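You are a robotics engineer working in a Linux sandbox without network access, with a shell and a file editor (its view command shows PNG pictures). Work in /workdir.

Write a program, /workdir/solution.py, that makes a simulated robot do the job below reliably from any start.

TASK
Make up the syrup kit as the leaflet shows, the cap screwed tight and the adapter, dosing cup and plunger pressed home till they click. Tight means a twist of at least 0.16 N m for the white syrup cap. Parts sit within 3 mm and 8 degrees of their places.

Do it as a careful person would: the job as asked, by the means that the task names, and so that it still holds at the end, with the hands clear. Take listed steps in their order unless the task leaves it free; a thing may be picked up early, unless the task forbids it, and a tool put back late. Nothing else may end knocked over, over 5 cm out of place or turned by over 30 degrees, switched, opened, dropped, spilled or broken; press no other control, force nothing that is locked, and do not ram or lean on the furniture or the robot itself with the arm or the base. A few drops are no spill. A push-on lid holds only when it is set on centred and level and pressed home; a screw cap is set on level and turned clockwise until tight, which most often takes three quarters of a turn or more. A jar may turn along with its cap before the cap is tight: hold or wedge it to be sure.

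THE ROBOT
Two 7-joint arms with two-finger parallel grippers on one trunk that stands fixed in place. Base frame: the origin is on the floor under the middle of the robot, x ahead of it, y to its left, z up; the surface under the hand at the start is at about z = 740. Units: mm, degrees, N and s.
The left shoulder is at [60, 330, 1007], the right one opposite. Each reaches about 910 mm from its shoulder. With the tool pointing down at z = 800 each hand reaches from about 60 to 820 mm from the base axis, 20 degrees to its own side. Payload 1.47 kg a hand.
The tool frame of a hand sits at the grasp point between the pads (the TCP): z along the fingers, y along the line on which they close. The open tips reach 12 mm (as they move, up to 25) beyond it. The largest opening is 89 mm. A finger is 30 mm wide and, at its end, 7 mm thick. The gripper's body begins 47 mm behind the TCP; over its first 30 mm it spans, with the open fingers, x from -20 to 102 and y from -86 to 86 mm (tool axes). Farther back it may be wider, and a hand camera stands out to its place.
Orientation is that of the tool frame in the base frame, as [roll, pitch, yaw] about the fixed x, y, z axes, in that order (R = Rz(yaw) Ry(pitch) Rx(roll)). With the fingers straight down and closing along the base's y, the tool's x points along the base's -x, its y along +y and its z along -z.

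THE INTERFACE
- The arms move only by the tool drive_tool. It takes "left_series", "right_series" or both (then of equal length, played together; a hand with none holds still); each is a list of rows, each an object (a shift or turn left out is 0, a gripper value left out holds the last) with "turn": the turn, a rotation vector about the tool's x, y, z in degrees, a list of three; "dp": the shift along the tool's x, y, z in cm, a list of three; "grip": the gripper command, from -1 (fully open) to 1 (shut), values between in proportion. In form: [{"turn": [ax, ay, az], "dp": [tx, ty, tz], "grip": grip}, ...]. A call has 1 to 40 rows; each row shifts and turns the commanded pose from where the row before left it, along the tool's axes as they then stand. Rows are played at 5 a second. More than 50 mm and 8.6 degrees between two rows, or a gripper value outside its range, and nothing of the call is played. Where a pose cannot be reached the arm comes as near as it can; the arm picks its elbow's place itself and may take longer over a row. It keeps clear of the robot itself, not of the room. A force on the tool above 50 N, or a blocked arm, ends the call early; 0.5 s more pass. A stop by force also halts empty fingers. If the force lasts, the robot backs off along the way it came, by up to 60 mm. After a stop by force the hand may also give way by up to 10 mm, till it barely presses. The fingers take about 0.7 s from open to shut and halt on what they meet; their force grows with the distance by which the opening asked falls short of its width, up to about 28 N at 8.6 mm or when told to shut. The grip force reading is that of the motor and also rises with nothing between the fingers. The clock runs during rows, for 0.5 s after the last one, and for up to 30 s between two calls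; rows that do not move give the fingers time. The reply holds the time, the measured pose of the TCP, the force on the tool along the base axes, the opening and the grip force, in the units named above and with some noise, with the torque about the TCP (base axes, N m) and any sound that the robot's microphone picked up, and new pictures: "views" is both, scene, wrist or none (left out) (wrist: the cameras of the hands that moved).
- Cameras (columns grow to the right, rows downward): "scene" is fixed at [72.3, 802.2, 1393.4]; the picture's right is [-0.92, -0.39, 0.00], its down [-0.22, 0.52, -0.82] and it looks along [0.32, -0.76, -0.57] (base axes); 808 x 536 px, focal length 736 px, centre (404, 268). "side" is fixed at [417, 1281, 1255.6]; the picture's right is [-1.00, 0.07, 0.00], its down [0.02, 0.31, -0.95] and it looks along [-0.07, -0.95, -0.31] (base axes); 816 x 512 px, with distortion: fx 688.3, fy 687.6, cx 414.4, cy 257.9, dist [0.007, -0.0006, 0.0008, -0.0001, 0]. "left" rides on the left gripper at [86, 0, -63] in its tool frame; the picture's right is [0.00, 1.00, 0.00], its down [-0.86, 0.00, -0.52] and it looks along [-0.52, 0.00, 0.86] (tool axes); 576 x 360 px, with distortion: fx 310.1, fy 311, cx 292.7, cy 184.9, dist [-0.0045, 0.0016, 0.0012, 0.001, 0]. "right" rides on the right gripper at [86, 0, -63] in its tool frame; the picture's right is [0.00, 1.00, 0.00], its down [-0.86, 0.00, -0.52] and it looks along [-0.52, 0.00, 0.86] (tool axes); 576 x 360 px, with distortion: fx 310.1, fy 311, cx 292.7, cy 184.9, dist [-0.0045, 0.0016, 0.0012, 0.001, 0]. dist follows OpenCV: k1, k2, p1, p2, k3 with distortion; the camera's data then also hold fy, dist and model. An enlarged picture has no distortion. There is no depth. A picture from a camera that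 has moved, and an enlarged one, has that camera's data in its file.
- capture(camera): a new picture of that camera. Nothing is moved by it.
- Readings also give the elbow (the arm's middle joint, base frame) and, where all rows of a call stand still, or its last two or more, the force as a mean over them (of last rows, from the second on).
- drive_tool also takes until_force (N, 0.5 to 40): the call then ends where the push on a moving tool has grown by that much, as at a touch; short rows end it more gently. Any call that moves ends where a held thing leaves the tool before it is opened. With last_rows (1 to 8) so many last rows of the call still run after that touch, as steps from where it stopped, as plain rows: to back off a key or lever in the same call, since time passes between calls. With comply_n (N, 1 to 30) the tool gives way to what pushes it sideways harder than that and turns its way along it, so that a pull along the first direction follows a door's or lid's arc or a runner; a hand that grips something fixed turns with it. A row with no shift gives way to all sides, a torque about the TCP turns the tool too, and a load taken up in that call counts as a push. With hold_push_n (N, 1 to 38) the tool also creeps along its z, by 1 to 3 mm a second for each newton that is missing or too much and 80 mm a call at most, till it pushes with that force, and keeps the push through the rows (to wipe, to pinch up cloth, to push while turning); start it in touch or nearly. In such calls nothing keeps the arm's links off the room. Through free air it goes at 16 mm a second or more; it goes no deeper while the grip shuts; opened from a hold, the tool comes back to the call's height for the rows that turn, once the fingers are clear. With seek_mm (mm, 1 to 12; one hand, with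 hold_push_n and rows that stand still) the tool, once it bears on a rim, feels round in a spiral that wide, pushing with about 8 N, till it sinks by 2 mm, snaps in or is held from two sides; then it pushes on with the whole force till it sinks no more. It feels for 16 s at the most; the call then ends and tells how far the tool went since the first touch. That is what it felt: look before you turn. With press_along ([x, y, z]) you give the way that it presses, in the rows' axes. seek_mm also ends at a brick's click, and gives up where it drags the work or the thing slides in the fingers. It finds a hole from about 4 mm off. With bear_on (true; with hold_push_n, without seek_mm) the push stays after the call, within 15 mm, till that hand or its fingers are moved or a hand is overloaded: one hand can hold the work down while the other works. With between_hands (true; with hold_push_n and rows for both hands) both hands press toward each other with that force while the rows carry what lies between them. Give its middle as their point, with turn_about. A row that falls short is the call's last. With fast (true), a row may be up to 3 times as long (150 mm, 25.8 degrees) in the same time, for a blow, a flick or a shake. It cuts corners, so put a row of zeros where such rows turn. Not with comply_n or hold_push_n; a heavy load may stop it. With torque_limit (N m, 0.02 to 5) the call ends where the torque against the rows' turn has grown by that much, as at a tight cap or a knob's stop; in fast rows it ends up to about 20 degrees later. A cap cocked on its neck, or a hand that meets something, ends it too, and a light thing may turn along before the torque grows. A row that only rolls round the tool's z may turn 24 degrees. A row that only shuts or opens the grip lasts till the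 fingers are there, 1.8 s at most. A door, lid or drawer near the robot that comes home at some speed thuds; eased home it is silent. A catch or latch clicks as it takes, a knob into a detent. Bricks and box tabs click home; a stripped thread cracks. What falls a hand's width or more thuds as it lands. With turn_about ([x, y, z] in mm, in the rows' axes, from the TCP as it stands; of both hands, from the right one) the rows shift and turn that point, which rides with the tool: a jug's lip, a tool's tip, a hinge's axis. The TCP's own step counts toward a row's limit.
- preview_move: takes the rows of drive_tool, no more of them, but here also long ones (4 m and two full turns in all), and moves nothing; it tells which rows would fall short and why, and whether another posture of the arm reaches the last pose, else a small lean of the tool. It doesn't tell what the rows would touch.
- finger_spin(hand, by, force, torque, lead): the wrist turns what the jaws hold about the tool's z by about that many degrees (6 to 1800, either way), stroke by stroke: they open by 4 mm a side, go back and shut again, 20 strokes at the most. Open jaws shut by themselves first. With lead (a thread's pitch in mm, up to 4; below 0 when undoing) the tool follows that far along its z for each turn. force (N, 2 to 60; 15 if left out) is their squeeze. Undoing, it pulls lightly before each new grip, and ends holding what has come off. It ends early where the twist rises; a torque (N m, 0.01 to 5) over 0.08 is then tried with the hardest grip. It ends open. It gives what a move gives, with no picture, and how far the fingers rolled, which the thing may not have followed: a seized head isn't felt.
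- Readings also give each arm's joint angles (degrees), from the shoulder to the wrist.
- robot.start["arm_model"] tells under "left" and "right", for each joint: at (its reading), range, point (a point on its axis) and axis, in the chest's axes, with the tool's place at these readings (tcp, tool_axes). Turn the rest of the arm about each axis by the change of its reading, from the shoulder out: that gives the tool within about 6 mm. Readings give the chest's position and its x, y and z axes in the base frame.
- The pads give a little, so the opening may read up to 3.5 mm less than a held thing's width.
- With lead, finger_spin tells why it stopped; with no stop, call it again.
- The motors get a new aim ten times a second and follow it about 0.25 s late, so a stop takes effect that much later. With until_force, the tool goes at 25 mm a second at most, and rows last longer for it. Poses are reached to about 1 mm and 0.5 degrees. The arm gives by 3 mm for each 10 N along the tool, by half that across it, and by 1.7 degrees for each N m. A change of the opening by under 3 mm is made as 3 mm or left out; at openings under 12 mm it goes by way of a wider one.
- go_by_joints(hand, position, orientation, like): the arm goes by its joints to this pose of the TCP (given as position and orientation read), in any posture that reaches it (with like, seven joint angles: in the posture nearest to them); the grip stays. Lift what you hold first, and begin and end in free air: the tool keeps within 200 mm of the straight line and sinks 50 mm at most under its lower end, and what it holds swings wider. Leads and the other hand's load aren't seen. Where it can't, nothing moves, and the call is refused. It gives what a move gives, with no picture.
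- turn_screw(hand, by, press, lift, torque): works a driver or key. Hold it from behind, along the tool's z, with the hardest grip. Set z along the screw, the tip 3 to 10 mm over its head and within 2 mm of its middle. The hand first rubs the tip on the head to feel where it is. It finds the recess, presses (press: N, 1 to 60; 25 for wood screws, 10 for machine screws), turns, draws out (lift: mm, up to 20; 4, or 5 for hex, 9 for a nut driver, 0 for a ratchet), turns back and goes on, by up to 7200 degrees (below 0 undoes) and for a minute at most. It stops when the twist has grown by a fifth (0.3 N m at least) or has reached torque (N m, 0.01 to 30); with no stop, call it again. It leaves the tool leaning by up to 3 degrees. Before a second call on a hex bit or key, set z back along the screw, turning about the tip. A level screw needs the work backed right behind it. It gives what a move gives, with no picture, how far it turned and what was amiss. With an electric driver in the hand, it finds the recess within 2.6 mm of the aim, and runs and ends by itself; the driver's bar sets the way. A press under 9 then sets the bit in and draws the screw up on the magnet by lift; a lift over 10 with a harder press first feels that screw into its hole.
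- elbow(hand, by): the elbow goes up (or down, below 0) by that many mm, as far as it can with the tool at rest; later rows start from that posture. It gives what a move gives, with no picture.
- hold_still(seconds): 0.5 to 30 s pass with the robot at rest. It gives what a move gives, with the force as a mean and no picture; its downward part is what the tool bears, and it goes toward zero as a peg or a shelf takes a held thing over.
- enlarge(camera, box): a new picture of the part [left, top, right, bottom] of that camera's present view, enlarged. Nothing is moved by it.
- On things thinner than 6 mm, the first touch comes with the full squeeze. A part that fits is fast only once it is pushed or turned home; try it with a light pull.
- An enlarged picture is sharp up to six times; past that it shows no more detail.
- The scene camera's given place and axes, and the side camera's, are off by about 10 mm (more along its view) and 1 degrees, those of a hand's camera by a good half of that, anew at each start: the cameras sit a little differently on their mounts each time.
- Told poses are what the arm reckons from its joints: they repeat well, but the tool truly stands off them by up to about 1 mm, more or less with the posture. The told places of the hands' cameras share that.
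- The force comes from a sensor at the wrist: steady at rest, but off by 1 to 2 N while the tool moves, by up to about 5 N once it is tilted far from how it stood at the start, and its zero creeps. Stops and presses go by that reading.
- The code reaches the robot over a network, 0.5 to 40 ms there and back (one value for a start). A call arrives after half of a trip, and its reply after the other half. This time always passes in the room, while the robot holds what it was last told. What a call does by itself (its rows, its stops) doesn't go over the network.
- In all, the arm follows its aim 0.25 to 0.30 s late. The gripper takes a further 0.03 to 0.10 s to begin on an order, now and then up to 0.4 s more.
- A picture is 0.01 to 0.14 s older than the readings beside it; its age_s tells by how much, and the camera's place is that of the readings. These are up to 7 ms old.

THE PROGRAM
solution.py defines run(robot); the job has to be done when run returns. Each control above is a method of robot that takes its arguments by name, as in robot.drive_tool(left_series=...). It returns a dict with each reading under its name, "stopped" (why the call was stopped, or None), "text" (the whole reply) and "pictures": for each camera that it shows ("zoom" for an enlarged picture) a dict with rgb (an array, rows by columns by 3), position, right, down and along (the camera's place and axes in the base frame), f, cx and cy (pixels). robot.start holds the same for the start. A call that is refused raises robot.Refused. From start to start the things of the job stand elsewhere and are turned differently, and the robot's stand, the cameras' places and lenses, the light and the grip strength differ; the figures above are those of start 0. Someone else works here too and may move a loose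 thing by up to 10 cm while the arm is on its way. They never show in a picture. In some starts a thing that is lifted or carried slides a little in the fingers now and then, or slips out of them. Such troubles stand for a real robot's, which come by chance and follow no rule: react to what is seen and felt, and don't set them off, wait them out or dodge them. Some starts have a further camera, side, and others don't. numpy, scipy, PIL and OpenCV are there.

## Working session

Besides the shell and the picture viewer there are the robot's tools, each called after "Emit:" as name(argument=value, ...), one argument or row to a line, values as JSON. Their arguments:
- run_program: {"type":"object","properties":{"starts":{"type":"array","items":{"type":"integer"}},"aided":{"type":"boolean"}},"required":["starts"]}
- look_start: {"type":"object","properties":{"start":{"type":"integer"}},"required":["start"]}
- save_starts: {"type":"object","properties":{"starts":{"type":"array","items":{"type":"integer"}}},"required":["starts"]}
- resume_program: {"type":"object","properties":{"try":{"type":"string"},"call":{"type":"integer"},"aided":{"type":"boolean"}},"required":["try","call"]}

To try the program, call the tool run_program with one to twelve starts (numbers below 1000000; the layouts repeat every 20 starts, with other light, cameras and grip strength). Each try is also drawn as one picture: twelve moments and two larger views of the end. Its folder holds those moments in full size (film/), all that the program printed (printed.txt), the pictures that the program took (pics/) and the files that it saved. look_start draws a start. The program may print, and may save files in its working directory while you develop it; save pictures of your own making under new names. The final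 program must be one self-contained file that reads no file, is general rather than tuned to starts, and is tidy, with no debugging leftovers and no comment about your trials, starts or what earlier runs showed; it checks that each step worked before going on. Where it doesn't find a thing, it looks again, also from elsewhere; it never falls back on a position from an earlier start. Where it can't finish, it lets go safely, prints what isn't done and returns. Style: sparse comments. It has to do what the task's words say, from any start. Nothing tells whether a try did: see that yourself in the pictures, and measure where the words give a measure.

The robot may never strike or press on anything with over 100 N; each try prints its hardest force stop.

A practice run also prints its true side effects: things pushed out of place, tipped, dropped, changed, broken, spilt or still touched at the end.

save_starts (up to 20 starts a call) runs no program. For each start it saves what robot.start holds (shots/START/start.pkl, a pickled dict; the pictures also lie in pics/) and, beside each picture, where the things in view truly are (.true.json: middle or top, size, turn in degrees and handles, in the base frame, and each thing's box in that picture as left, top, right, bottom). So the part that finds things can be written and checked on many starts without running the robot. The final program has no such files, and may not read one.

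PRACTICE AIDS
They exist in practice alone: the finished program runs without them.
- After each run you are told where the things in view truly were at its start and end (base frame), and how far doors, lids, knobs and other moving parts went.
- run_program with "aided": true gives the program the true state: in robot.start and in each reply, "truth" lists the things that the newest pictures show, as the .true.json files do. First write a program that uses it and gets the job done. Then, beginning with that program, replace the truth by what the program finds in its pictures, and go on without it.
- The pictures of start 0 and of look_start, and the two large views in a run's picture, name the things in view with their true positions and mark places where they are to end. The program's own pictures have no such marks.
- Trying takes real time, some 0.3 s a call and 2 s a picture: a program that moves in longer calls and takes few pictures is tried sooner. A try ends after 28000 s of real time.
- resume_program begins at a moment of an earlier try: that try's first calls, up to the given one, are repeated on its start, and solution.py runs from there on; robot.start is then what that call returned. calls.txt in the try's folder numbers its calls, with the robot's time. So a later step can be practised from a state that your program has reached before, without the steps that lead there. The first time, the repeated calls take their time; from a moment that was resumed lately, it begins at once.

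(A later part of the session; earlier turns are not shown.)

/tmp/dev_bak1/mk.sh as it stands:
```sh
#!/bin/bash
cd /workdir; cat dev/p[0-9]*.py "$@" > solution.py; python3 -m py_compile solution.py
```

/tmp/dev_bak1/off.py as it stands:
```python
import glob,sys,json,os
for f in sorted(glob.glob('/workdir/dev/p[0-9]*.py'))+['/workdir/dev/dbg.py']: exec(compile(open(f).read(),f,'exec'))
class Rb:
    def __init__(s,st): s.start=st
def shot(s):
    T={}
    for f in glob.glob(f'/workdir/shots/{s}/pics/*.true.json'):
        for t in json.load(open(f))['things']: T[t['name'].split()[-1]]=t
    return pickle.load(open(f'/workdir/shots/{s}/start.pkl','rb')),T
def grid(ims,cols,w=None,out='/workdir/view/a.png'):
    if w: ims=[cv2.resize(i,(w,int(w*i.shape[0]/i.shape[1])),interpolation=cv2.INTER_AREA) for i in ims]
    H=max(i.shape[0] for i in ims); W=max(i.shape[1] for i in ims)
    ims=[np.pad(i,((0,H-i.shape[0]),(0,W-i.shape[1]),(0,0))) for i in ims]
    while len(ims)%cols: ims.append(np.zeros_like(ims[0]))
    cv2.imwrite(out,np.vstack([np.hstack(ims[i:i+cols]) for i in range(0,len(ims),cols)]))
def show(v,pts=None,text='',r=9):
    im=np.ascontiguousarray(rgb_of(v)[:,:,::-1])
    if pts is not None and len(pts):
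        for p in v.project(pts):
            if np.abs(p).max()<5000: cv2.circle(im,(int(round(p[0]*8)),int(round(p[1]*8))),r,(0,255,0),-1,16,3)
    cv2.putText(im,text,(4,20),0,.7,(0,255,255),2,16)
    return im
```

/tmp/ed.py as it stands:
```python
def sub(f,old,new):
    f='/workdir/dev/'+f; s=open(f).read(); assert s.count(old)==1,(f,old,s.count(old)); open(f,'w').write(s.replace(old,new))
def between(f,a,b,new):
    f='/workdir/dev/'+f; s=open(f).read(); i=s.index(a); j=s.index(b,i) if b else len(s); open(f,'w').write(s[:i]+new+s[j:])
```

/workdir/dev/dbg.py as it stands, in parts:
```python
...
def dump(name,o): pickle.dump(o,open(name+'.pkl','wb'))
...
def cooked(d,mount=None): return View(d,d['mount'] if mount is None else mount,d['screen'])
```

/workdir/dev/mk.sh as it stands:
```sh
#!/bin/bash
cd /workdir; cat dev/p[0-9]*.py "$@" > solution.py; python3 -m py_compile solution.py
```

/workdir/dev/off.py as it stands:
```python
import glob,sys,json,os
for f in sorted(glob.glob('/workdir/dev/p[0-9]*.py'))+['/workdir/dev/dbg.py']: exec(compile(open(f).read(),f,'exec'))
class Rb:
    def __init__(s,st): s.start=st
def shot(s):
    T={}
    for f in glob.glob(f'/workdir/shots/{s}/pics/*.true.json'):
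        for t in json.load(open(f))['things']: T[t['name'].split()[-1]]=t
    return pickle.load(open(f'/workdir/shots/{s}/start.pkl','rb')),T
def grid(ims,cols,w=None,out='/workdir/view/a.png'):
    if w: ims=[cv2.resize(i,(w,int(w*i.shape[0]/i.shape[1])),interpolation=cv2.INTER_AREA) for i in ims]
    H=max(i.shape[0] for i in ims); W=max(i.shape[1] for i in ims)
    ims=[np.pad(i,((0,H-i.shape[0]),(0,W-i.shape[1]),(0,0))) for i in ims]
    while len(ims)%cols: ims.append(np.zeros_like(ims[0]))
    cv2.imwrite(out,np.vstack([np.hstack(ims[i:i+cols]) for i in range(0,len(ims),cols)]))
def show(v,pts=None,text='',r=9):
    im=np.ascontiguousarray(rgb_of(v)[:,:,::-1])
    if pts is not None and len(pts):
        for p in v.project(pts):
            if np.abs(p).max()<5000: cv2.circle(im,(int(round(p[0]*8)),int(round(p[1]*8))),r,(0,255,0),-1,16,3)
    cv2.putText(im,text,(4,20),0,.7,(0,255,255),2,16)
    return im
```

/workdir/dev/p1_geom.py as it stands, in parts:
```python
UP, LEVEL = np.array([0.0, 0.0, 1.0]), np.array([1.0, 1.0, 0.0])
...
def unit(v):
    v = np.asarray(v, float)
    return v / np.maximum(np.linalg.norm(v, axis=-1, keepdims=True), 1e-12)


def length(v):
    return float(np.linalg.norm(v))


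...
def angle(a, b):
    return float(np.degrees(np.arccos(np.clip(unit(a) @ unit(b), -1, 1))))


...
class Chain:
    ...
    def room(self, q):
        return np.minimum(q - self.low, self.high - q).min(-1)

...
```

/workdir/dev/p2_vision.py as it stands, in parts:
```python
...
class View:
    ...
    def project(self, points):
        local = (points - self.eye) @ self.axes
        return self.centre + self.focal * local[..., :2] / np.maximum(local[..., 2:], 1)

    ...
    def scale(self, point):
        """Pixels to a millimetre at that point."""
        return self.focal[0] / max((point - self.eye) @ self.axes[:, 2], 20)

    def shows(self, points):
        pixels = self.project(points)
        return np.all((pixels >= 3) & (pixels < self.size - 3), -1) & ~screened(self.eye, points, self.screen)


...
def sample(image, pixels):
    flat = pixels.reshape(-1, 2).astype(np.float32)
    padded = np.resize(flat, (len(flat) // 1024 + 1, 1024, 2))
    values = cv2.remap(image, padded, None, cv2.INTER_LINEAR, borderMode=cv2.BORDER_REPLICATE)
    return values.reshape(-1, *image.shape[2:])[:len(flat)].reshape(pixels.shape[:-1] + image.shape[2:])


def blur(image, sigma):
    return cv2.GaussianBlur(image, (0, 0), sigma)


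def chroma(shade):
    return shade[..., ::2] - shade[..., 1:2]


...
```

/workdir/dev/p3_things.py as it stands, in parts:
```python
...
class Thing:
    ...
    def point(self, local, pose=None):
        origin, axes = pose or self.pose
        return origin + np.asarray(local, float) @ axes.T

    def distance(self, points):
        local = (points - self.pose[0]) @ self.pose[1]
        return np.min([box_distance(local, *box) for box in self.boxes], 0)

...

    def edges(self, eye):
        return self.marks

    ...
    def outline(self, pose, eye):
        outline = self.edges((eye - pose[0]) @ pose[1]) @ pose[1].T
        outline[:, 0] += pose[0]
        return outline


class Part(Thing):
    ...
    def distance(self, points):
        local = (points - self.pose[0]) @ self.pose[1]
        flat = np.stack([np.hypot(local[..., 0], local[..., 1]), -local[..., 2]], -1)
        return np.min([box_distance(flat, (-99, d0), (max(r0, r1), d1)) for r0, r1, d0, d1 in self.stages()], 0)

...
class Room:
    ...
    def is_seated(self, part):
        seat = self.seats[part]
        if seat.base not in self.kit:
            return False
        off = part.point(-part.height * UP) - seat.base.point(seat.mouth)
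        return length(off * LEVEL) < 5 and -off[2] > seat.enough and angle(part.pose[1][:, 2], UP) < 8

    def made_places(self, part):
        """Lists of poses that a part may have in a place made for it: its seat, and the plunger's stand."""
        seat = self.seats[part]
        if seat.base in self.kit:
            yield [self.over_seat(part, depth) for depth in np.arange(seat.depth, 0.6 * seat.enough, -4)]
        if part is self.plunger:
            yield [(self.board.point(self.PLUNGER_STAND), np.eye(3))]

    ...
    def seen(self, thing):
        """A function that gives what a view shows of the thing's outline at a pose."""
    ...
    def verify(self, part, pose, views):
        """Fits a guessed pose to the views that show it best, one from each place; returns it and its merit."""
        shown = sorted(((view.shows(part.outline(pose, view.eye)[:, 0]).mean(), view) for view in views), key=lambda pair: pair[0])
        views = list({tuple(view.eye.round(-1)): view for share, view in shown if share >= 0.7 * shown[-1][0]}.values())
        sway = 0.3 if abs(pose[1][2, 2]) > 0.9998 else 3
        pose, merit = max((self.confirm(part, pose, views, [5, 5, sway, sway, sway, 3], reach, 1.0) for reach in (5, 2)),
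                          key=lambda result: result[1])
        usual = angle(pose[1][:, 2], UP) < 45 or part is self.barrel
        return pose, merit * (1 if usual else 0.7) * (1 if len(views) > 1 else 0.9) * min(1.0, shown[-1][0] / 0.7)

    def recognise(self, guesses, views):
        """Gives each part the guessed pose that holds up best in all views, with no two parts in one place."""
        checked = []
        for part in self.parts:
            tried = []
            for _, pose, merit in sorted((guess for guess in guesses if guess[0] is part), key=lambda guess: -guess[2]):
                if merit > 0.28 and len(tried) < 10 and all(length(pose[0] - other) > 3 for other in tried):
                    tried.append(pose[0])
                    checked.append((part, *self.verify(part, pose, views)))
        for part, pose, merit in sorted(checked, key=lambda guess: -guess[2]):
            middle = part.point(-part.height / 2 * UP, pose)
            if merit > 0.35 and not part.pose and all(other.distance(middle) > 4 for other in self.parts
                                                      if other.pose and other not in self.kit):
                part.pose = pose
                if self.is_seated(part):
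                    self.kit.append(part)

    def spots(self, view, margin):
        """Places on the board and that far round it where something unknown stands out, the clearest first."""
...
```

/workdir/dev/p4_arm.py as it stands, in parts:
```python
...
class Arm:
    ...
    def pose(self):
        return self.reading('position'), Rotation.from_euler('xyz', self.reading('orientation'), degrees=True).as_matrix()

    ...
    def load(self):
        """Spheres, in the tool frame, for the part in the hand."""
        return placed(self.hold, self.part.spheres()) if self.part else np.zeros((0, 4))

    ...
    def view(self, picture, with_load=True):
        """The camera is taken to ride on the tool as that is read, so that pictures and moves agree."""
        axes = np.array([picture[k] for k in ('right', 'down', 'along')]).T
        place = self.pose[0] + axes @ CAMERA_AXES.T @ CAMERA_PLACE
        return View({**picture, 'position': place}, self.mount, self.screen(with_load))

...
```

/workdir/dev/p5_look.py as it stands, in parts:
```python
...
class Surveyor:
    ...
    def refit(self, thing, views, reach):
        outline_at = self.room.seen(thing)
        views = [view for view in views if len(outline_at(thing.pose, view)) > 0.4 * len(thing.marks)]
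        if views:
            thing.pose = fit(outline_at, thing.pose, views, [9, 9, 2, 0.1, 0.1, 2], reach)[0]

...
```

View /workdir/runs/033_start48/film.png

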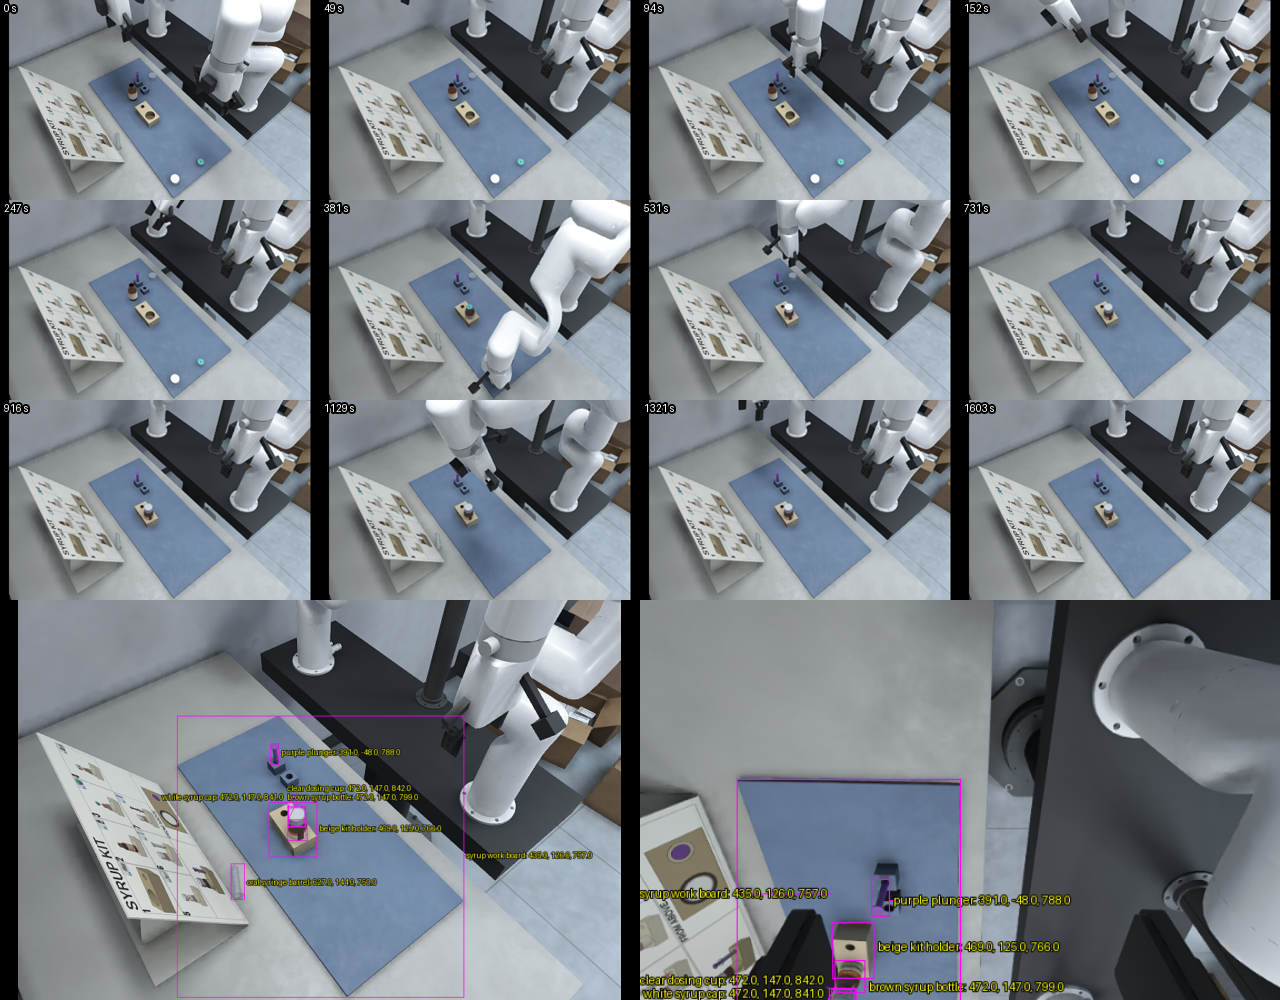

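```bash
cd /workdir; cat > /tmp/sw.py <<'EOF'
# usage: sw.py RUN idx NAME : wide views + best close-ups of NAME in survey record idx
exec(open('/workdir/dev/off.py').read())
D=[d for d in pickle.load(open(f'/workdir/runs/{sys.argv[1]}/data.pkl','rb')) if d['kind']=='survey']
d=D[int(sys.argv[2])]; name=sys.argv[3]; room=Room()
for n,p in d['state'].items(): getattr(room,n).pose=p
part=getattr(room,name); c=np.array(d['T'][name]['centre'],float) if name in d['T'] else np.array(eval(sys.argv[4]),float)
ims=[]
for w in d['wide']:
    v=cooked(w); im=show(v); 
    for i,s in enumerate(room.spots(v,110)[:14]):
        p=v.project(s); cv2.putText(im,str(i),(int(p[0])+4,int(p[1])),0,.45,(0,255,0),1,16); cv2.circle(im,p.astype(int).tolist(),2,(0,255,0),-1)
    cv2.circle(im,v.project(c).astype(int).tolist(),30,(0,0,255),1); ims.append(im)
vs=[cooked(w) for w in d['views']]; vs=sorted([v for v in vs if v.shows(c)],key=lambda v:length(v.project(c)-v.size/2))[:5]
for v in vs:
    near=[(m,q) for n,q,m in d['checked'] if n==name and length(part.point(-part.height/2*UP,q)-c)<25]
    m,q=max(near,key=lambda x:x[0]) if near else (0,None)
    ims.append(show(v,part.outline(q,v.eye)[:,0] if q else None,'%.2f'%m,6))
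print('true',c,len(D)); 
for n,q,m in d['guesses']:
    if n==name and q and length(part.point(-part.height/2*UP,q)-c)<30: print('guess',q[0],q[1][:,2],'%.2f'%m)
for n,q,m in d['checked']:
    if n==name: print('checked',part.point(-part.height/2*UP,q),q[1][:,2],'%.2f'%m)
grid(ims,3,520)
EOF
python3 /tmp/sw.py 033_start48 0 barrel
```

```text
true [627. 144. 750.] 21
guess [643.25 179.11 752.88] [ 0.47  0.88 -0.03] 0.33
guess [633.64 178.92 753.28] [0.37 0.92 0.1 ] 0.28
guess [635.58 178.87 752.9 ] [ 0.46  0.88 -0.05] 0.27
guess [645.33 173.42 753.15] [ 0.47  0.88 -0.  ] 0.33
guess [641.17 173.85 753.38] [0.42 0.91 0.07] 0.28
guess [607.82 109.09 761.28] [-0.47 -0.85  0.22] 0.31
checked [570.79  -6.27 760.17] [-0.04 -1.    0.03] 0.22
checked [447.21   5.89 761.57] [-1.    0.02  0.  ] 0.29
checked [658.33 133.6  749.8 ] [-0.09 -0.99  0.1 ] 0.31
checked [570.52 -42.74 758.13] [-0.06 -0.99  0.1 ] 0.19
checked [626.82 144.09 751.3 ] [0.47 0.88 0.01] 0.30
checked [629.5  140.74 751.08] [0.46 0.89 0.03] 0.34
checked [ 320.49 -189.88  758.1 ] [1.   0.01 0.09] 0.17
checked [626.24 142.49 752.93] [-0.48 -0.85  0.21] 0.22
checked [ 535.16 -194.69  759.3 ] [1.   0.   0.06] 0.21
checked [ 537.12 -196.37  755.2 ] [ 1.   -0.04 -0.06] 0.19
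```

View /workdir/view/a.png

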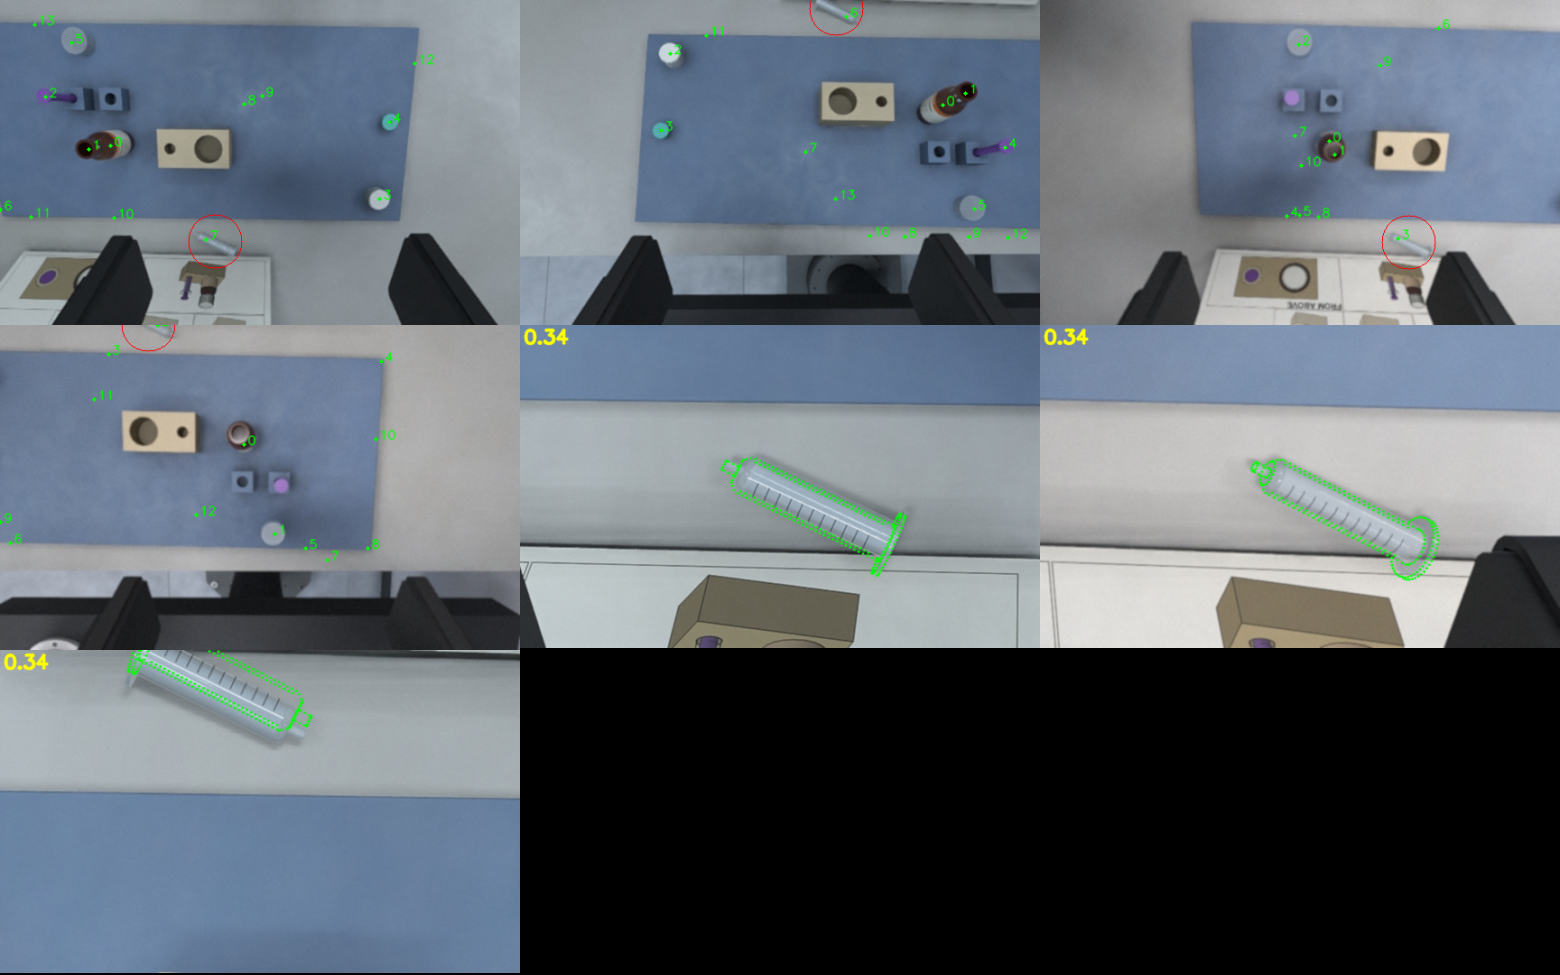

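```bash
cd /workdir; cat > /tmp/tick.py <<'EOF'
exec(open('/workdir/dev/off.py').read())
def patch(v,pose,d=np.arange(-6,82,0.33),w=np.arange(-14,14,0.33)):
    ax=pose[1][:,2]; side=unit(np.cross(ax,v.eye-pose[0]))
    P=pose[0]-d[None,:,None]*ax+w[:,None,None]*side
    return sample(v.shade,v.project(P))
ims=[]
for r in sorted(glob.glob('runs/03[23]_*/data.pkl')):
    D=[d for d in pickle.load(open(r,'rb')) if d['kind']=='survey'][:1]
    for d in D:
        room=Room(); part=room.barrel; c=np.array(d['T']['barrel']['centre'],float)
        near=[(m,q) for n,q,m in d['checked'] if n=='barrel' and length(part.point(-38*UP,q)-c)<10]
        m,q=max(near,key=lambda x:x[0]); vs={}
        for w in d['views']:
            v=cooked(w)
            if v.shows(part.point([[0,0,-10],[0,0,-60]],q)).all(): vs[tuple(v.eye.round(-1))]=v
        row=[np.clip((lambda p:(p-p.mean())*300+128)(patch(v,q)),0,255).astype('u1')[:,:,::-1] for v in vs.values()]
        while len(row)<4: row.append(row[0]*0)
        im=np.ascontiguousarray(np.hstack(row[:4])); cv2.putText(im,r[-11:-9]+' %.2f'%m,(2,12),0,.45,(0,255,255),1,16); ims.append(im)
grid(ims,1)
EOF
python3 /tmp/tick.py
```

```text
(no output)
```

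View /workdir/view/a.png

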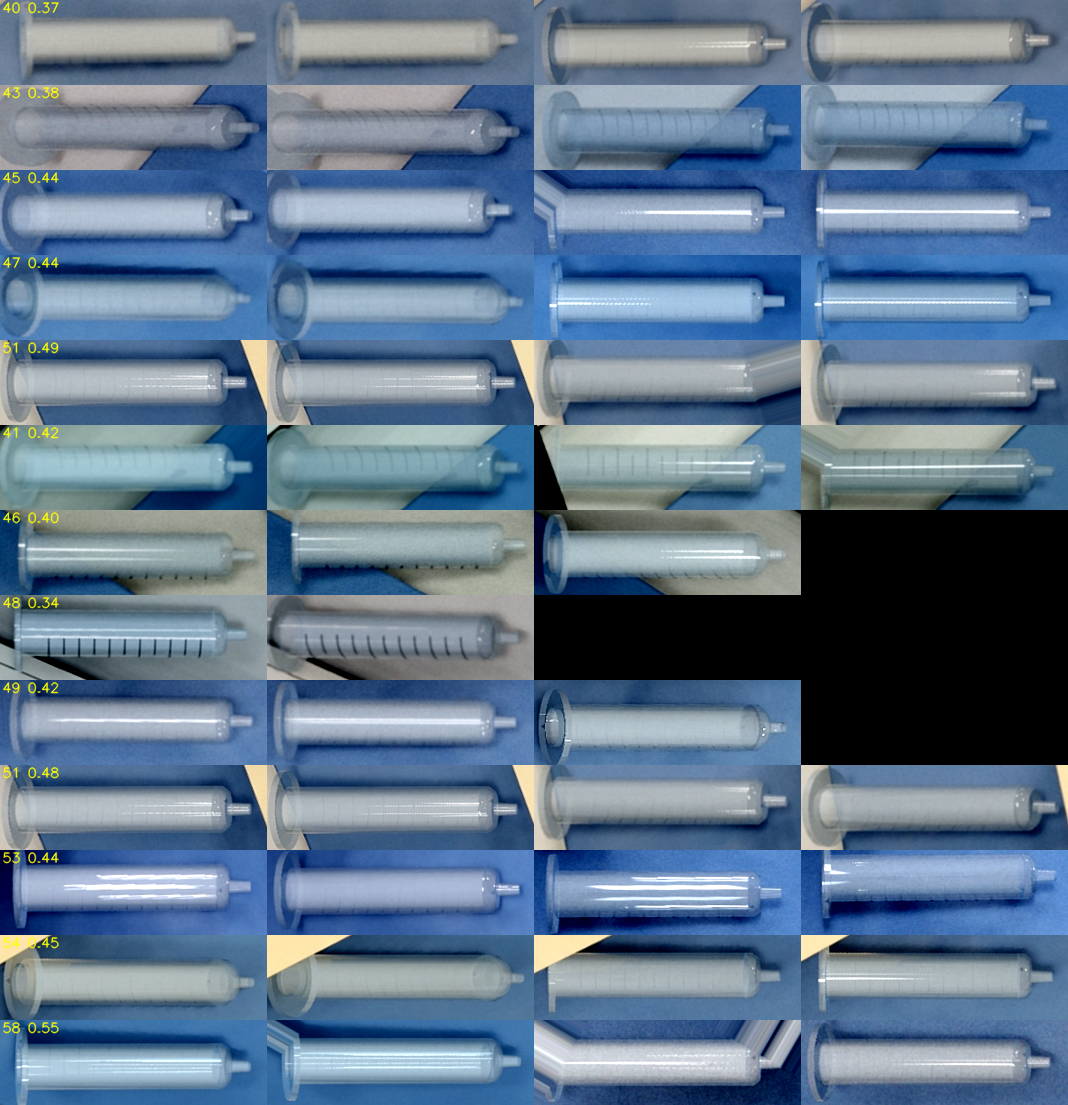

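```bash
cd /workdir; cat > /tmp/ft.py <<'EOF'
exec(open('/workdir/dev/off.py').read())
def standout(part,pose,view):
    corners=cv2.convexHull(view.project(part.point(part.rims[:,0],pose)).astype(np.float32))[:,0]
    depths=np.linspace(0.15,0.85,12)*part.height
    axis=part.point(-np.outer(depths,UP),pose); side=unit(np.cross(pose[1][:,2],view.eye-pose[0]))
    r=np.interp(depths,part.depths,part.radii)[:,None]
    sh=blur(view.shade,0.7*view.scale(pose[0]))
    core=np.median([sample(sh,view.project(axis+k*r*side)) for k in(-.6,-.3,0,.3,.6)],0)
    outs=[sample(sh,view.project(axis+k*(r+3.5)*side)) for k in(-1,1)]
    c=np.min([np.linalg.norm(chroma(core-o),axis=-1)+0.5*np.abs((core-o).mean(-1)) for o in outs],0)
    return np.median(c), np.median(np.linalg.norm(core-np.median(core,0),axis=-1)), np.median(chroma(core),0)
rows=[]
for r in sorted(glob.glob('runs/03[2-9]_*/data.pkl')):
    D=[d for d in pickle.load(open(r,'rb')) if d['kind']=='survey'][:5]
    for k,d in enumerate(D):
        room=Room()
        for n,p in d['state'].items(): getattr(room,n).pose=p
        room.kit=[getattr(room,n) for n in d['kit']]
        views=[cooked(w) for w in d['views']]
        for n,q,m in d['checked']:
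            part=getattr(room,n)
            if n not in d['T'] or m<0.15: continue
            c=np.array(d['T'][n]['centre'],float); off=length(part.point(-part.height/2*UP,q)-c)
            shown=sorted(((v.shows(part.outline(q,v.eye)[:,0]).mean(),v) for v in views),key=lambda p:p[0])
            vs=list({tuple(v.eye.round(-1)):v for s,v in shown if s>=0.7*shown[-1][0]}.values())
            oa=room.seen(part); seen=max(len(oa(q,v))/len(part.outline(q,v.eye)) for v in vs)
            so=[standout(part,q,v) for v in vs]
            pts=part.point(np.vstack([part.rims[:,0],-np.outer(np.linspace(0,part.height,10),UP)]),q)
            gap=room.distance(pts,[part]).min()
            rows.append(dict(run=r[5:-9],k=k,n=n,m=m,off=off,nv=len(vs),seen=seen,so=np.mean([s[0] for s in so]),un=np.mean([s[1] for s in so]),ch=np.mean([s[2] for s in so],0),gap=gap,lean=angle(q[1][:,2],UP),pos=q[0]))
pickle.dump(rows,open('/tmp/rows.pkl','wb'))
EOF
OMP_NUM_THREADS=1 python3 /tmp/ft.py; cat > /tmp/ft2.py <<'EOF'
import pickle,sys,numpy as np
np.set_printoptions(precision=2,suppress=True)
R=[r for r in pickle.load(open('/tmp/rows.pkl','rb')) if r['n']==sys.argv[1]]
f=lambda r:'%s.%d m%.2f off%.0f nv%d seen%.2f so%.2f un%.2f gap%.1f lean%.0f %s'%(r['run'][-2:],r['k'],r['m'],r['off'],r['nv'],r['seen'],r['so'],r['un'],r['gap'],r['lean'],r['ch'])
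best={}
for r in R:
    if r['off']<8 and r['m']>best.get((r['run'],r['k']),{'m':0})['m']: best[r['run'],r['k']]=r
print('TRUE'); [print(f(r)) for r in best.values()]
print('FALSE'); [print(f(r)) for r in sorted([r for r in R if r['off']>25 and r['m']>float(sys.argv[2])],key=lambda r:-r['m'])[:45]]
EOF
python3 /tmp/ft2.py barrel 0.27
```

```text
TRUE
40.0 m0.37 off1 nv4 seen1.00 so0.23 un0.01 gap1.8 lean85 [ 0.   -0.02]
43.0 m0.38 off2 nv4 seen1.00 so0.11 un0.01 gap1.9 lean93 [-0.06  0.07]
45.0 m0.44 off2 nv4 seen1.00 so0.26 un0.01 gap2.2 lean85 [-0.05  0.07]
47.0 m0.44 off1 nv4 seen1.00 so0.23 un0.01 gap1.5 lean85 [-0.09  0.09]
51.0 m0.49 off1 nv4 seen1.00 so0.23 un0.00 gap0.4 lean85 [-0.03  0.02]
51.1 m0.46 off1 nv4 seen1.00 so0.22 un0.01 gap0.8 lean85 [-0.03  0.02]
51.4 m0.49 off1 nv4 seen1.00 so0.24 un0.02 gap0.6 lean85 [-0.03  0.02]
41.0 m0.42 off2 nv4 seen1.00 so0.12 un0.01 gap-2.6 lean94 [-0.1   0.02]
41.1 m0.54 off2 nv4 seen0.82 so0.16 un0.13 gap-16.4 lean0 [-0.05 -0.06]
46.0 m0.40 off1 nv4 seen1.00 so0.11 un0.02 gap0.1 lean78 [-0.06  0.01]
46.1 m0.45 off3 nv3 seen1.00 so0.10 un0.03 gap-2.5 lean79 [-0.06  0.01]
46.2 m0.47 off1 nv1 seen1.00 so0.11 un0.02 gap-0.6 lean79 [-0.06  0.02]
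46.3 m0.47 off2 nv3 seen1.00 so0.10 un0.02 gap-1.9 lean78 [-0.06  0.02]
48.0 m0.34 off4 nv2 seen1.00 so0.11 un0.01 gap-4.1 lean88 [-0.07  0.06]
48.1 m0.31 off3 nv4 seen1.00 so0.10 un0.02 gap-1.6 lean86 [-0.07  0.06]
48.2 m0.30 off6 nv2 seen1.00 so0.07 un0.04 gap-2.1 lean92 [-0.05  0.03]
48.4 m0.35 off4 nv2 seen1.00 so0.12 un0.01 gap-3.9 lean88 [-0.07  0.06]
49.0 m0.42 off2 nv3 seen1.00 so0.25 un0.01 gap-0.0 lean85 [-0.05  0.05]
51.0 m0.48 off5 nv4 seen1.00 so0.22 un0.01 gap-3.3 lean86 [-0.03  0.02]
51.1 m0.48 off1 nv4 seen1.00 so0.22 un0.01 gap1.8 lean85 [-0.03  0.02]
53.0 m0.44 off5 nv4 seen1.00 so0.24 un0.03 gap-4.0 lean85 [-0.07  0.11]
54.0 m0.45 off1 nv4 seen0.95 so0.25 un0.01 gap-2.3 lean85 [-0.04  0.01]
58.0 m0.55 off1 nv4 seen1.00 so0.31 un0.01 gap0.6 lean85 [-0.06  0.05]
FALSE
46.2 m0.93 off197 nv3 seen0.10 so0.18 un0.41 gap-16.8 lean87 [ 0.06 -0.17]
46.1 m0.49 off245 nv4 seen0.32 so0.17 un0.21 gap-17.8 lean3 [ 0.29 -0.16]
46.2 m0.44 off221 nv3 seen0.41 so0.15 un0.03 gap-12.8 lean89 [ 0.03 -0.15]
46.1 m0.41 off213 nv4 seen0.39 so0.16 un0.41 gap-11.5 lean87 [ 0.14 -0.16]
48.4 m0.39 off138 nv4 seen0.26 so0.01 un0.07 gap-11.3 lean88 [ 0.01 -0.05]
46.3 m0.38 off221 nv3 seen0.61 so0.28 un0.03 gap-12.9 lean89 [ 0.03 -0.14]
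48.2 m0.35 off139 nv3 seen0.31 so0.01 un0.07 gap-11.1 lean87 [ 0.06 -0.12]
41.1 m0.35 off43 nv4 seen0.35 so0.07 un0.10 gap-12.9 lean86 [-0.03 -0.07]
41.1 m0.33 off337 nv2 seen1.00 so0.18 un0.04 gap0.7 lean85 [-0.11  0.03]
48.0 m0.31 off33 nv2 seen1.00 so0.14 un0.01 gap-14.8 lean85 [-0.02 -0.01]
58.0 m0.31 off513 nv1 seen0.28 so0.01 un0.00 gap4.0 lean88 [-0.04  0.01]
46.1 m0.31 off205 nv3 seen0.73 so0.05 un0.32 gap-9.6 lean86 [-0.15  0.17]
51.1 m0.30 off211 nv2 seen1.00 so0.02 un0.02 gap1.2 lean89 [ 0.02 -0.03]
51.0 m0.30 off215 nv3 seen1.00 so0.04 un0.02 gap-8.1 lean87 [ 0.03 -0.04]
48.3 m0.30 off179 nv3 seen0.68 so0.08 un0.04 gap-11.1 lean88 [ 0.04 -0.11]
48.1 m0.30 off230 nv3 seen0.60 so0.11 un0.51 gap-14.5 lean90 [0.06 0.03]
48.4 m0.30 off36 nv2 seen1.00 so0.14 un0.01 gap-15.0 lean86 [-0.01 -0.01]
48.4 m0.29 off33 nv2 seen1.00 so0.14 un0.01 gap-14.0 lean88 [-0.01 -0.01]
51.1 m0.29 off222 nv2 seen1.00 so0.04 un0.03 gap-11.3 lean87 [ 0.03 -0.05]
48.0 m0.29 off227 nv4 seen1.00 so0.07 un0.28 gap-0.5 lean90 [-0.01  0.02]
46.3 m0.29 off469 nv2 seen1.00 so0.01 un0.01 gap1.5 lean85 [-0.15  0.15]
51.4 m0.28 off212 nv3 seen1.00 so0.04 un0.04 gap-9.1 lean85 [ 0.02 -0.04]
58.0 m0.28 off505 nv1 seen0.25 so0.01 un0.01 gap3.8 lean88 [-0.04  0.01]
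41.0 m0.27 off140 nv3 seen1.00 so0.10 un0.01 gap-10.6 lean87 [-0.05 -0.04]
51.0 m0.27 off215 nv4 seen1.00 so0.04 un0.02 gap-7.7 lean85 [ 0.03 -0.04]
```

```bash
cd /workdir; for n in cup cap; do echo "=== $n"; python3 /tmp/ft2.py $n 0.34 | cut -c1-75; done; for n in bottle adapter plunger; do echo "=== $n"; python3 /tmp/ft2.py $n 0.3 | cut -c1-75 | awk '/FALSE/{f=1} f||NR%4==0'; done
```

```text
=== cup
TRUE
40.0 m0.46 off2 nv4 seen1.00 so0.07 un0.01 gap1.7 lean22 [ 0.02 -0.04]
43.0 m0.51 off2 nv4 seen1.00 so0.24 un0.00 gap2.2 lean0 [-0.07  0.1 ]
45.0 m0.51 off1 nv4 seen1.00 so0.25 un0.00 gap2.2 lean0 [-0.04  0.06]
47.0 m0.51 off1 nv3 seen1.00 so0.12 un0.02 gap1.7 lean0 [-0.1  0.1]
51.0 m0.50 off1 nv3 seen1.00 so0.12 un0.00 gap1.3 lean0 [-0.03  0.03]
51.1 m0.51 off1 nv3 seen1.00 so0.21 un0.00 gap1.3 lean0 [-0.03  0.03]
51.4 m0.52 off1 nv3 seen1.00 so0.13 un0.00 gap1.3 lean0 [-0.03  0.03]
41.0 m0.50 off1 nv4 seen1.00 so0.26 un0.00 gap1.2 lean0 [-0.11  0.05]
46.0 m0.50 off1 nv2 seen1.00 so0.25 un0.00 gap0.1 lean0 [-0.07  0.05]
46.1 m0.51 off7 nv2 seen1.00 so0.26 un0.00 gap-4.0 lean8 [-0.07  0.05]
46.2 m0.42 off2 nv3 seen1.00 so0.23 un0.01 gap0.2 lean0 [-0.07  0.04]
48.0 m0.48 off2 nv4 seen1.00 so0.24 un0.00 gap2.2 lean0 [-0.08  0.08]
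49.0 m0.50 off1 nv3 seen1.00 so0.26 un0.00 gap4.6 lean0 [-0.05  0.06]
51.0 m0.50 off1 nv3 seen1.00 so0.11 un0.00 gap1.6 lean0 [-0.03  0.03]
51.1 m0.51 off1 nv3 seen1.00 so0.20 un0.00 gap1.7 lean0 [-0.03  0.03]
53.0 m0.46 off2 nv2 seen1.00 so0.17 un0.00 gap3.2 lean0 [-0.09  0.13]
54.0 m0.48 off1 nv4 seen1.00 so0.26 un0.00 gap-1.6 lean0 [-0.03  0.01]
58.0 m0.52 off1 nv4 seen1.00 so0.25 un0.00 gap1.1 lean0 [-0.05  0.05]
FALSE
47.0 m0.36 off371 nv4 seen1.00 so0.38 un0.00 gap-3.8 lean16 [-0.03  0.02]
54.0 m0.36 off219 nv4 seen0.48 so0.25 un0.05 gap-12.5 lean0 [-0.    0.25]
51.4 m0.34 off491 nv4 seen1.00 so0.12 un0.08 gap-1.4 lean0 [ 0.01 -0.02]
=== cap
TRUE
40.0 m0.61 off0 nv2 seen1.00 so0.43 un0.00 gap1.6 lean0 [ 0.01 -0.02]
43.0 m0.65 off1 nv4 seen1.00 so0.52 un0.00 gap0.7 lean0 [-0.01  0.01]
45.0 m0.63 off0 nv4 seen1.00 so0.44 un0.00 gap0.7 lean0 [ 0. -0.]
47.0 m0.64 off1 nv4 seen1.00 so0.22 un0.00 gap1.2 lean0 [-0.03  0.02]
51.0 m0.54 off1 nv4 seen1.00 so0.17 un0.07 gap0.2 lean29 [ 0.01 -0.02]
51.1 m0.56 off1 nv4 seen1.00 so0.20 un0.08 gap-0.2 lean29 [ 0.01 -0.02]
51.4 m0.55 off1 nv4 seen1.00 so0.17 un0.06 gap0.3 lean29 [ 0.01 -0.02]
41.0 m0.67 off1 nv4 seen1.00 so0.58 un0.00 gap1.2 lean0 [-0.05 -0.01]
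46.0 m0.64 off1 nv4 seen1.00 so0.47 un0.00 gap1.1 lean0 [-0.02 -0.  ]
46.1 m0.63 off1 nv4 seen1.00 so0.47 un0.00 gap1.1 lean0 [-0.02 -0.  ]
46.2 m0.61 off1 nv3 seen1.00 so0.50 un0.00 gap1.1 lean0 [-0.02 -0.01]
48.0 m0.65 off1 nv2 seen1.00 so0.56 un0.00 gap0.5 lean0 [-0.05  0.03]
49.0 m0.64 off1 nv3 seen1.00 so0.21 un0.00 gap2.1 lean0 [-0.  0.]
51.0 m0.52 off1 nv4 seen1.00 so0.15 un0.10 gap-1.0 lean29 [ 0.01 -0.02]
51.1 m0.58 off2 nv4 seen1.00 so0.17 un0.04 gap-1.7 lean16 [ 0.01 -0.02]
53.0 m0.63 off3 nv4 seen1.00 so0.24 un0.00 gap-1.5 lean1 [-0.01  0.03]
54.0 m0.67 off1 nv4 seen1.00 so0.51 un0.00 gap-1.6 lean0 [-0.   -0.02]
58.0 m0.67 off1 nv4 seen1.00 so0.21 un0.00 gap1.1 lean0 [-0.   -0.01]
FALSE
46.1 m0.68 off146 nv4 seen0.31 so0.11 un0.12 gap-17.4 lean89 [ 0.18 -0.18]
46.1 m0.40 off397 nv2 seen1.00 so0.27 un0.00 gap-3.9 lean16 [-0.07  0.05]
47.0 m0.40 off368 nv3 seen1.00 so0.21 un0.03 gap-3.8 lean19 [-0.12  0.13]
51.1 m0.40 off488 nv3 seen1.00 so0.20 un0.00 gap-3.9 lean14 [-0.03  0.03]
51.1 m0.39 off502 nv3 seen1.00 so0.19 un0.00 gap-3.9 lean15 [-0.03  0.03]
51.0 m0.38 off487 nv4 seen1.00 so0.19 un0.01 gap-3.9 lean16 [-0.03  0.03]
53.0 m0.38 off465 nv2 seen1.00 so0.20 un0.08 gap-4.0 lean17 [-0.1   0.14]
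51.4 m0.37 off486 nv4 seen1.00 so0.19 un0.05 gap-4.0 lean16 [-0.03  0.04]
51.0 m0.35 off493 nv3 seen1.00 so0.17 un0.00 gap-3.9 lean17 [-0.03  0.03]
53.0 m0.34 off471 nv2 seen1.00 so0.23 un0.01 gap-3.9 lean19 [-0.09  0.13]
40.0 m0.34 off207 nv4 seen1.00 so0.32 un0.03 gap2.2 lean0 [ 0.1  -0.09]
=== bottle
45.0 m0.66 off1 nv4 seen1.00 so0.71 un0.16 gap3.2 lean0 [ 0.28 -0.07]
46.0 m0.60 off1 nv4 seen1.00 so0.75 un0.16 gap1.7 lean0 [ 0.24 -0.09]
53.0 m0.68 off1 nv2 seen1.00 so0.74 un0.12 gap-0.2 lean0 [ 0.29 -0.01]
FALSE
=== adapter
45.0 m0.65 off0 nv4 seen1.00 so0.48 un0.00 gap-0.2 lean0 [-0.62 -0.01]
51.4 m0.73 off1 nv4 seen1.00 so0.25 un0.00 gap1.3 lean0 [-0.41 -0.04]
48.0 m0.65 off2 nv2 seen1.00 so0.16 un0.00 gap2.3 lean0 [-0.63  0.01]
54.0 m0.70 off1 nv4 seen1.00 so0.44 un0.00 gap-2.1 lean0 [-0.6  -0.07]
FALSE
=== plunger
45.0 m0.72 off0 nv4 seen0.67 so0.53 un0.03 gap-12.8 lean0 [0.28 0.58]
51.4 m0.75 off1 nv4 seen0.58 so0.65 un0.03 gap-10.8 lean1 [0.33 0.56]
46.1 m0.78 off2 nv2 seen0.91 so0.28 un0.07 gap-10.6 lean1 [0.24 0.47]
48.2 m0.69 off2 nv3 seen0.61 so0.57 un0.04 gap-8.9 lean1 [0.27 0.58]
51.1 m0.82 off3 nv2 seen1.00 so0.03 un0.00 gap-12.3 lean3 [0.27 0.41]
FALSE
```

```bash
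cd /workdir; cat > /tmp/e6.py <<'EOF'
exec(open('/tmp/ed.py').read())
sub('p3_things.py','''    def edges(self, eye):
        def flanks''','''    def contrast(self, pose, view):
        """How far the colour along the part's middle differs from that on both sides of it."""
        depths = np.linspace(0.15, 0.85, 12) * self.height
        middle, radii = self.point(-np.outer(depths, UP), pose), np.interp(depths, self.depths, self.radii)[:, None]
        side, shade = unit(np.cross(pose[1][:, 2], view.eye - pose[0])), blur(view.shade, 0.7 * view.scale(pose[0]))
        inside = np.median([sample(shade, view.project(middle + k * radii * side)) for k in np.linspace(-0.6, 0.6, 5)], 0)
        steps = np.array([inside - sample(shade, view.project(middle + k * (radii + 3.5) * side)) for k in (-1, 1)])
        return float(np.median((np.linalg.norm(chroma(steps), axis=-1) + np.abs(steps.mean(-1)) / 2).min(0)))

    def edges(self, eye):
        def flanks''')
sub('p3_things.py','''        usual = angle(pose[1][:, 2], UP) < 45 or part is self.barrel
        return pose, merit * (1 if usual else 0.7) * (1 if len(views) > 1 else 0.9) * min(1.0, shown[-1][0] / 0.7)
''','''        if all(length(pose[0] - place[0]) > 8 for places in self.made_places(part) for place in places):
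            body = np.vstack([part.rims[:, 0], np.linspace(0, -part.height, 10)[:, None] * UP])
            merit *= np.interp(abs(self.distance(part.point(body, pose)).min()), [3, 12], [1, 0])
            merit *= np.interp(np.mean([part.contrast(pose, view) for view in views]), [0, 0.07], [0.4, 1])
        usual = angle(pose[1][:, 2], UP) < 45 or part is self.barrel
        return pose, merit * (1 if usual else 0.7) * (1 if len(views) > 1 else 0.9) * min(1.0, shown[-1][0] / 0.7)
''')
sub('p3_things.py',"if merit > 0.28 and len(tried) < 10 and","if merit > 0.24 and len(tried) < 14 and")
sub('p3_things.py',"""            if merit > 0.35 and not part.pose and all(other.distance(middle) > 4 for other in self.parts
                                                      if other.pose and other not in self.kit):
""","""            free = all(other.distance(middle) > 4 for other in self.parts if other.pose and other not in self.kit)
            if free and not part.pose and merit > (0.28 if part is self.barrel else 0.35):
""")
sub('p3_things.py',"length(off * LEVEL) < 5 and","length(off * LEVEL) < 9 and")
sub('p5_look.py',"[9, 9, 2, 0.1, 0.1, 2], reach)","[9, 9, 0.1, 0.1, 0.1, 2], reach)")
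EOF
python3 /tmp/e6.py; cat > /tmp/rv.py <<'EOF'
# replay recognise on saved guesses
exec(open('/workdir/dev/off.py').read())
from multiprocessing import Pool
def one(r):
    out=[]
    D=[d for d in pickle.load(open(r,'rb')) if d['kind']=='survey'][:6]
    for k,d in enumerate(D):
        room=Room()
        for n,p in d['state'].items(): getattr(room,n).pose=p
        room.board.pose=(room.board.pose[0]*LEVEL+748*UP,room.board.pose[1]); room.stands.pose=room.board.pose
        room.kit=[getattr(room,n) for n in d['kit']]
        views=[cooked(w) for w in d['views']]; ver=[]; ve=room.verify
        def v2(part,pose,vs): x=ve(part,pose,vs); ver.append((part,*x)); return x
        room.verify=v2
        room.recognise([(getattr(room,n),q,m) for n,q,m in d['guesses']],views); o=[]
        for p in room.parts:
            if p.name in d['state'] or p.name not in d['T']: continue
            c=np.array(d['T'][p.name]['centre'],float); off=lambda q:length(p.point(-p.height/2*UP,q)-c)
            t=max([m for a,q,m in ver if a is p and off(q)<8],default=0); f=max([m for a,q,m in ver if a is p and off(q)>25],default=0)
            e=off(p.pose) if p.pose else -1
            if e>3.5 or e<0 or t<f+0.12 or t<0.4: o.append('%s %.2f/%.2f e%.0f'%(p.name,t,f,e))
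        if o: out.append('%s.%d '%(r[5:-9],k)+' | '.join(o))
    return out
with Pool(2) as P:
    for o in P.imap(one,sorted(glob.glob(sys.argv[1]))):
        for l in o: print(l)
EOF
time OMP_NUM_THREADS=1 python3 /tmp/rv.py 'runs/03[23]_*/data.pkl'
```

```text
032_start40.0 barrel 0.37/0.18 e1
032_start43.0 barrel 0.38/0.11 e2
032_start47.0 barrel 0.44/0.33 e1
032_start51.1 bottle 0.00/0.15 e-1
032_start51.2 bottle 0.00/0.21 e-1
032_start51.3 bottle 0.00/0.10 e-1
032_start51.4 bottle 0.00/0.13 e-1
032_start51.5 bottle 0.00/0.12 e-1
033_start46.0 barrel 0.40/0.25 e1
033_start48.0 barrel 0.31/0.28 e5
033_start48.1 barrel 0.31/0.18 e3
033_start48.2 barrel 0.30/0.13 e7
033_start48.3 barrel 0.00/0.18 e-1
033_start48.4 barrel 0.34/0.26 e4
033_start48.5 barrel 0.32/0.11 e4
real	1m39.997s
user	3m7.419s
sys	0m1.731s
```

```bash
cd /workdir; dev/mk.sh dev/dbg.py dev/dbg2.py
```

```text
(no output)
```

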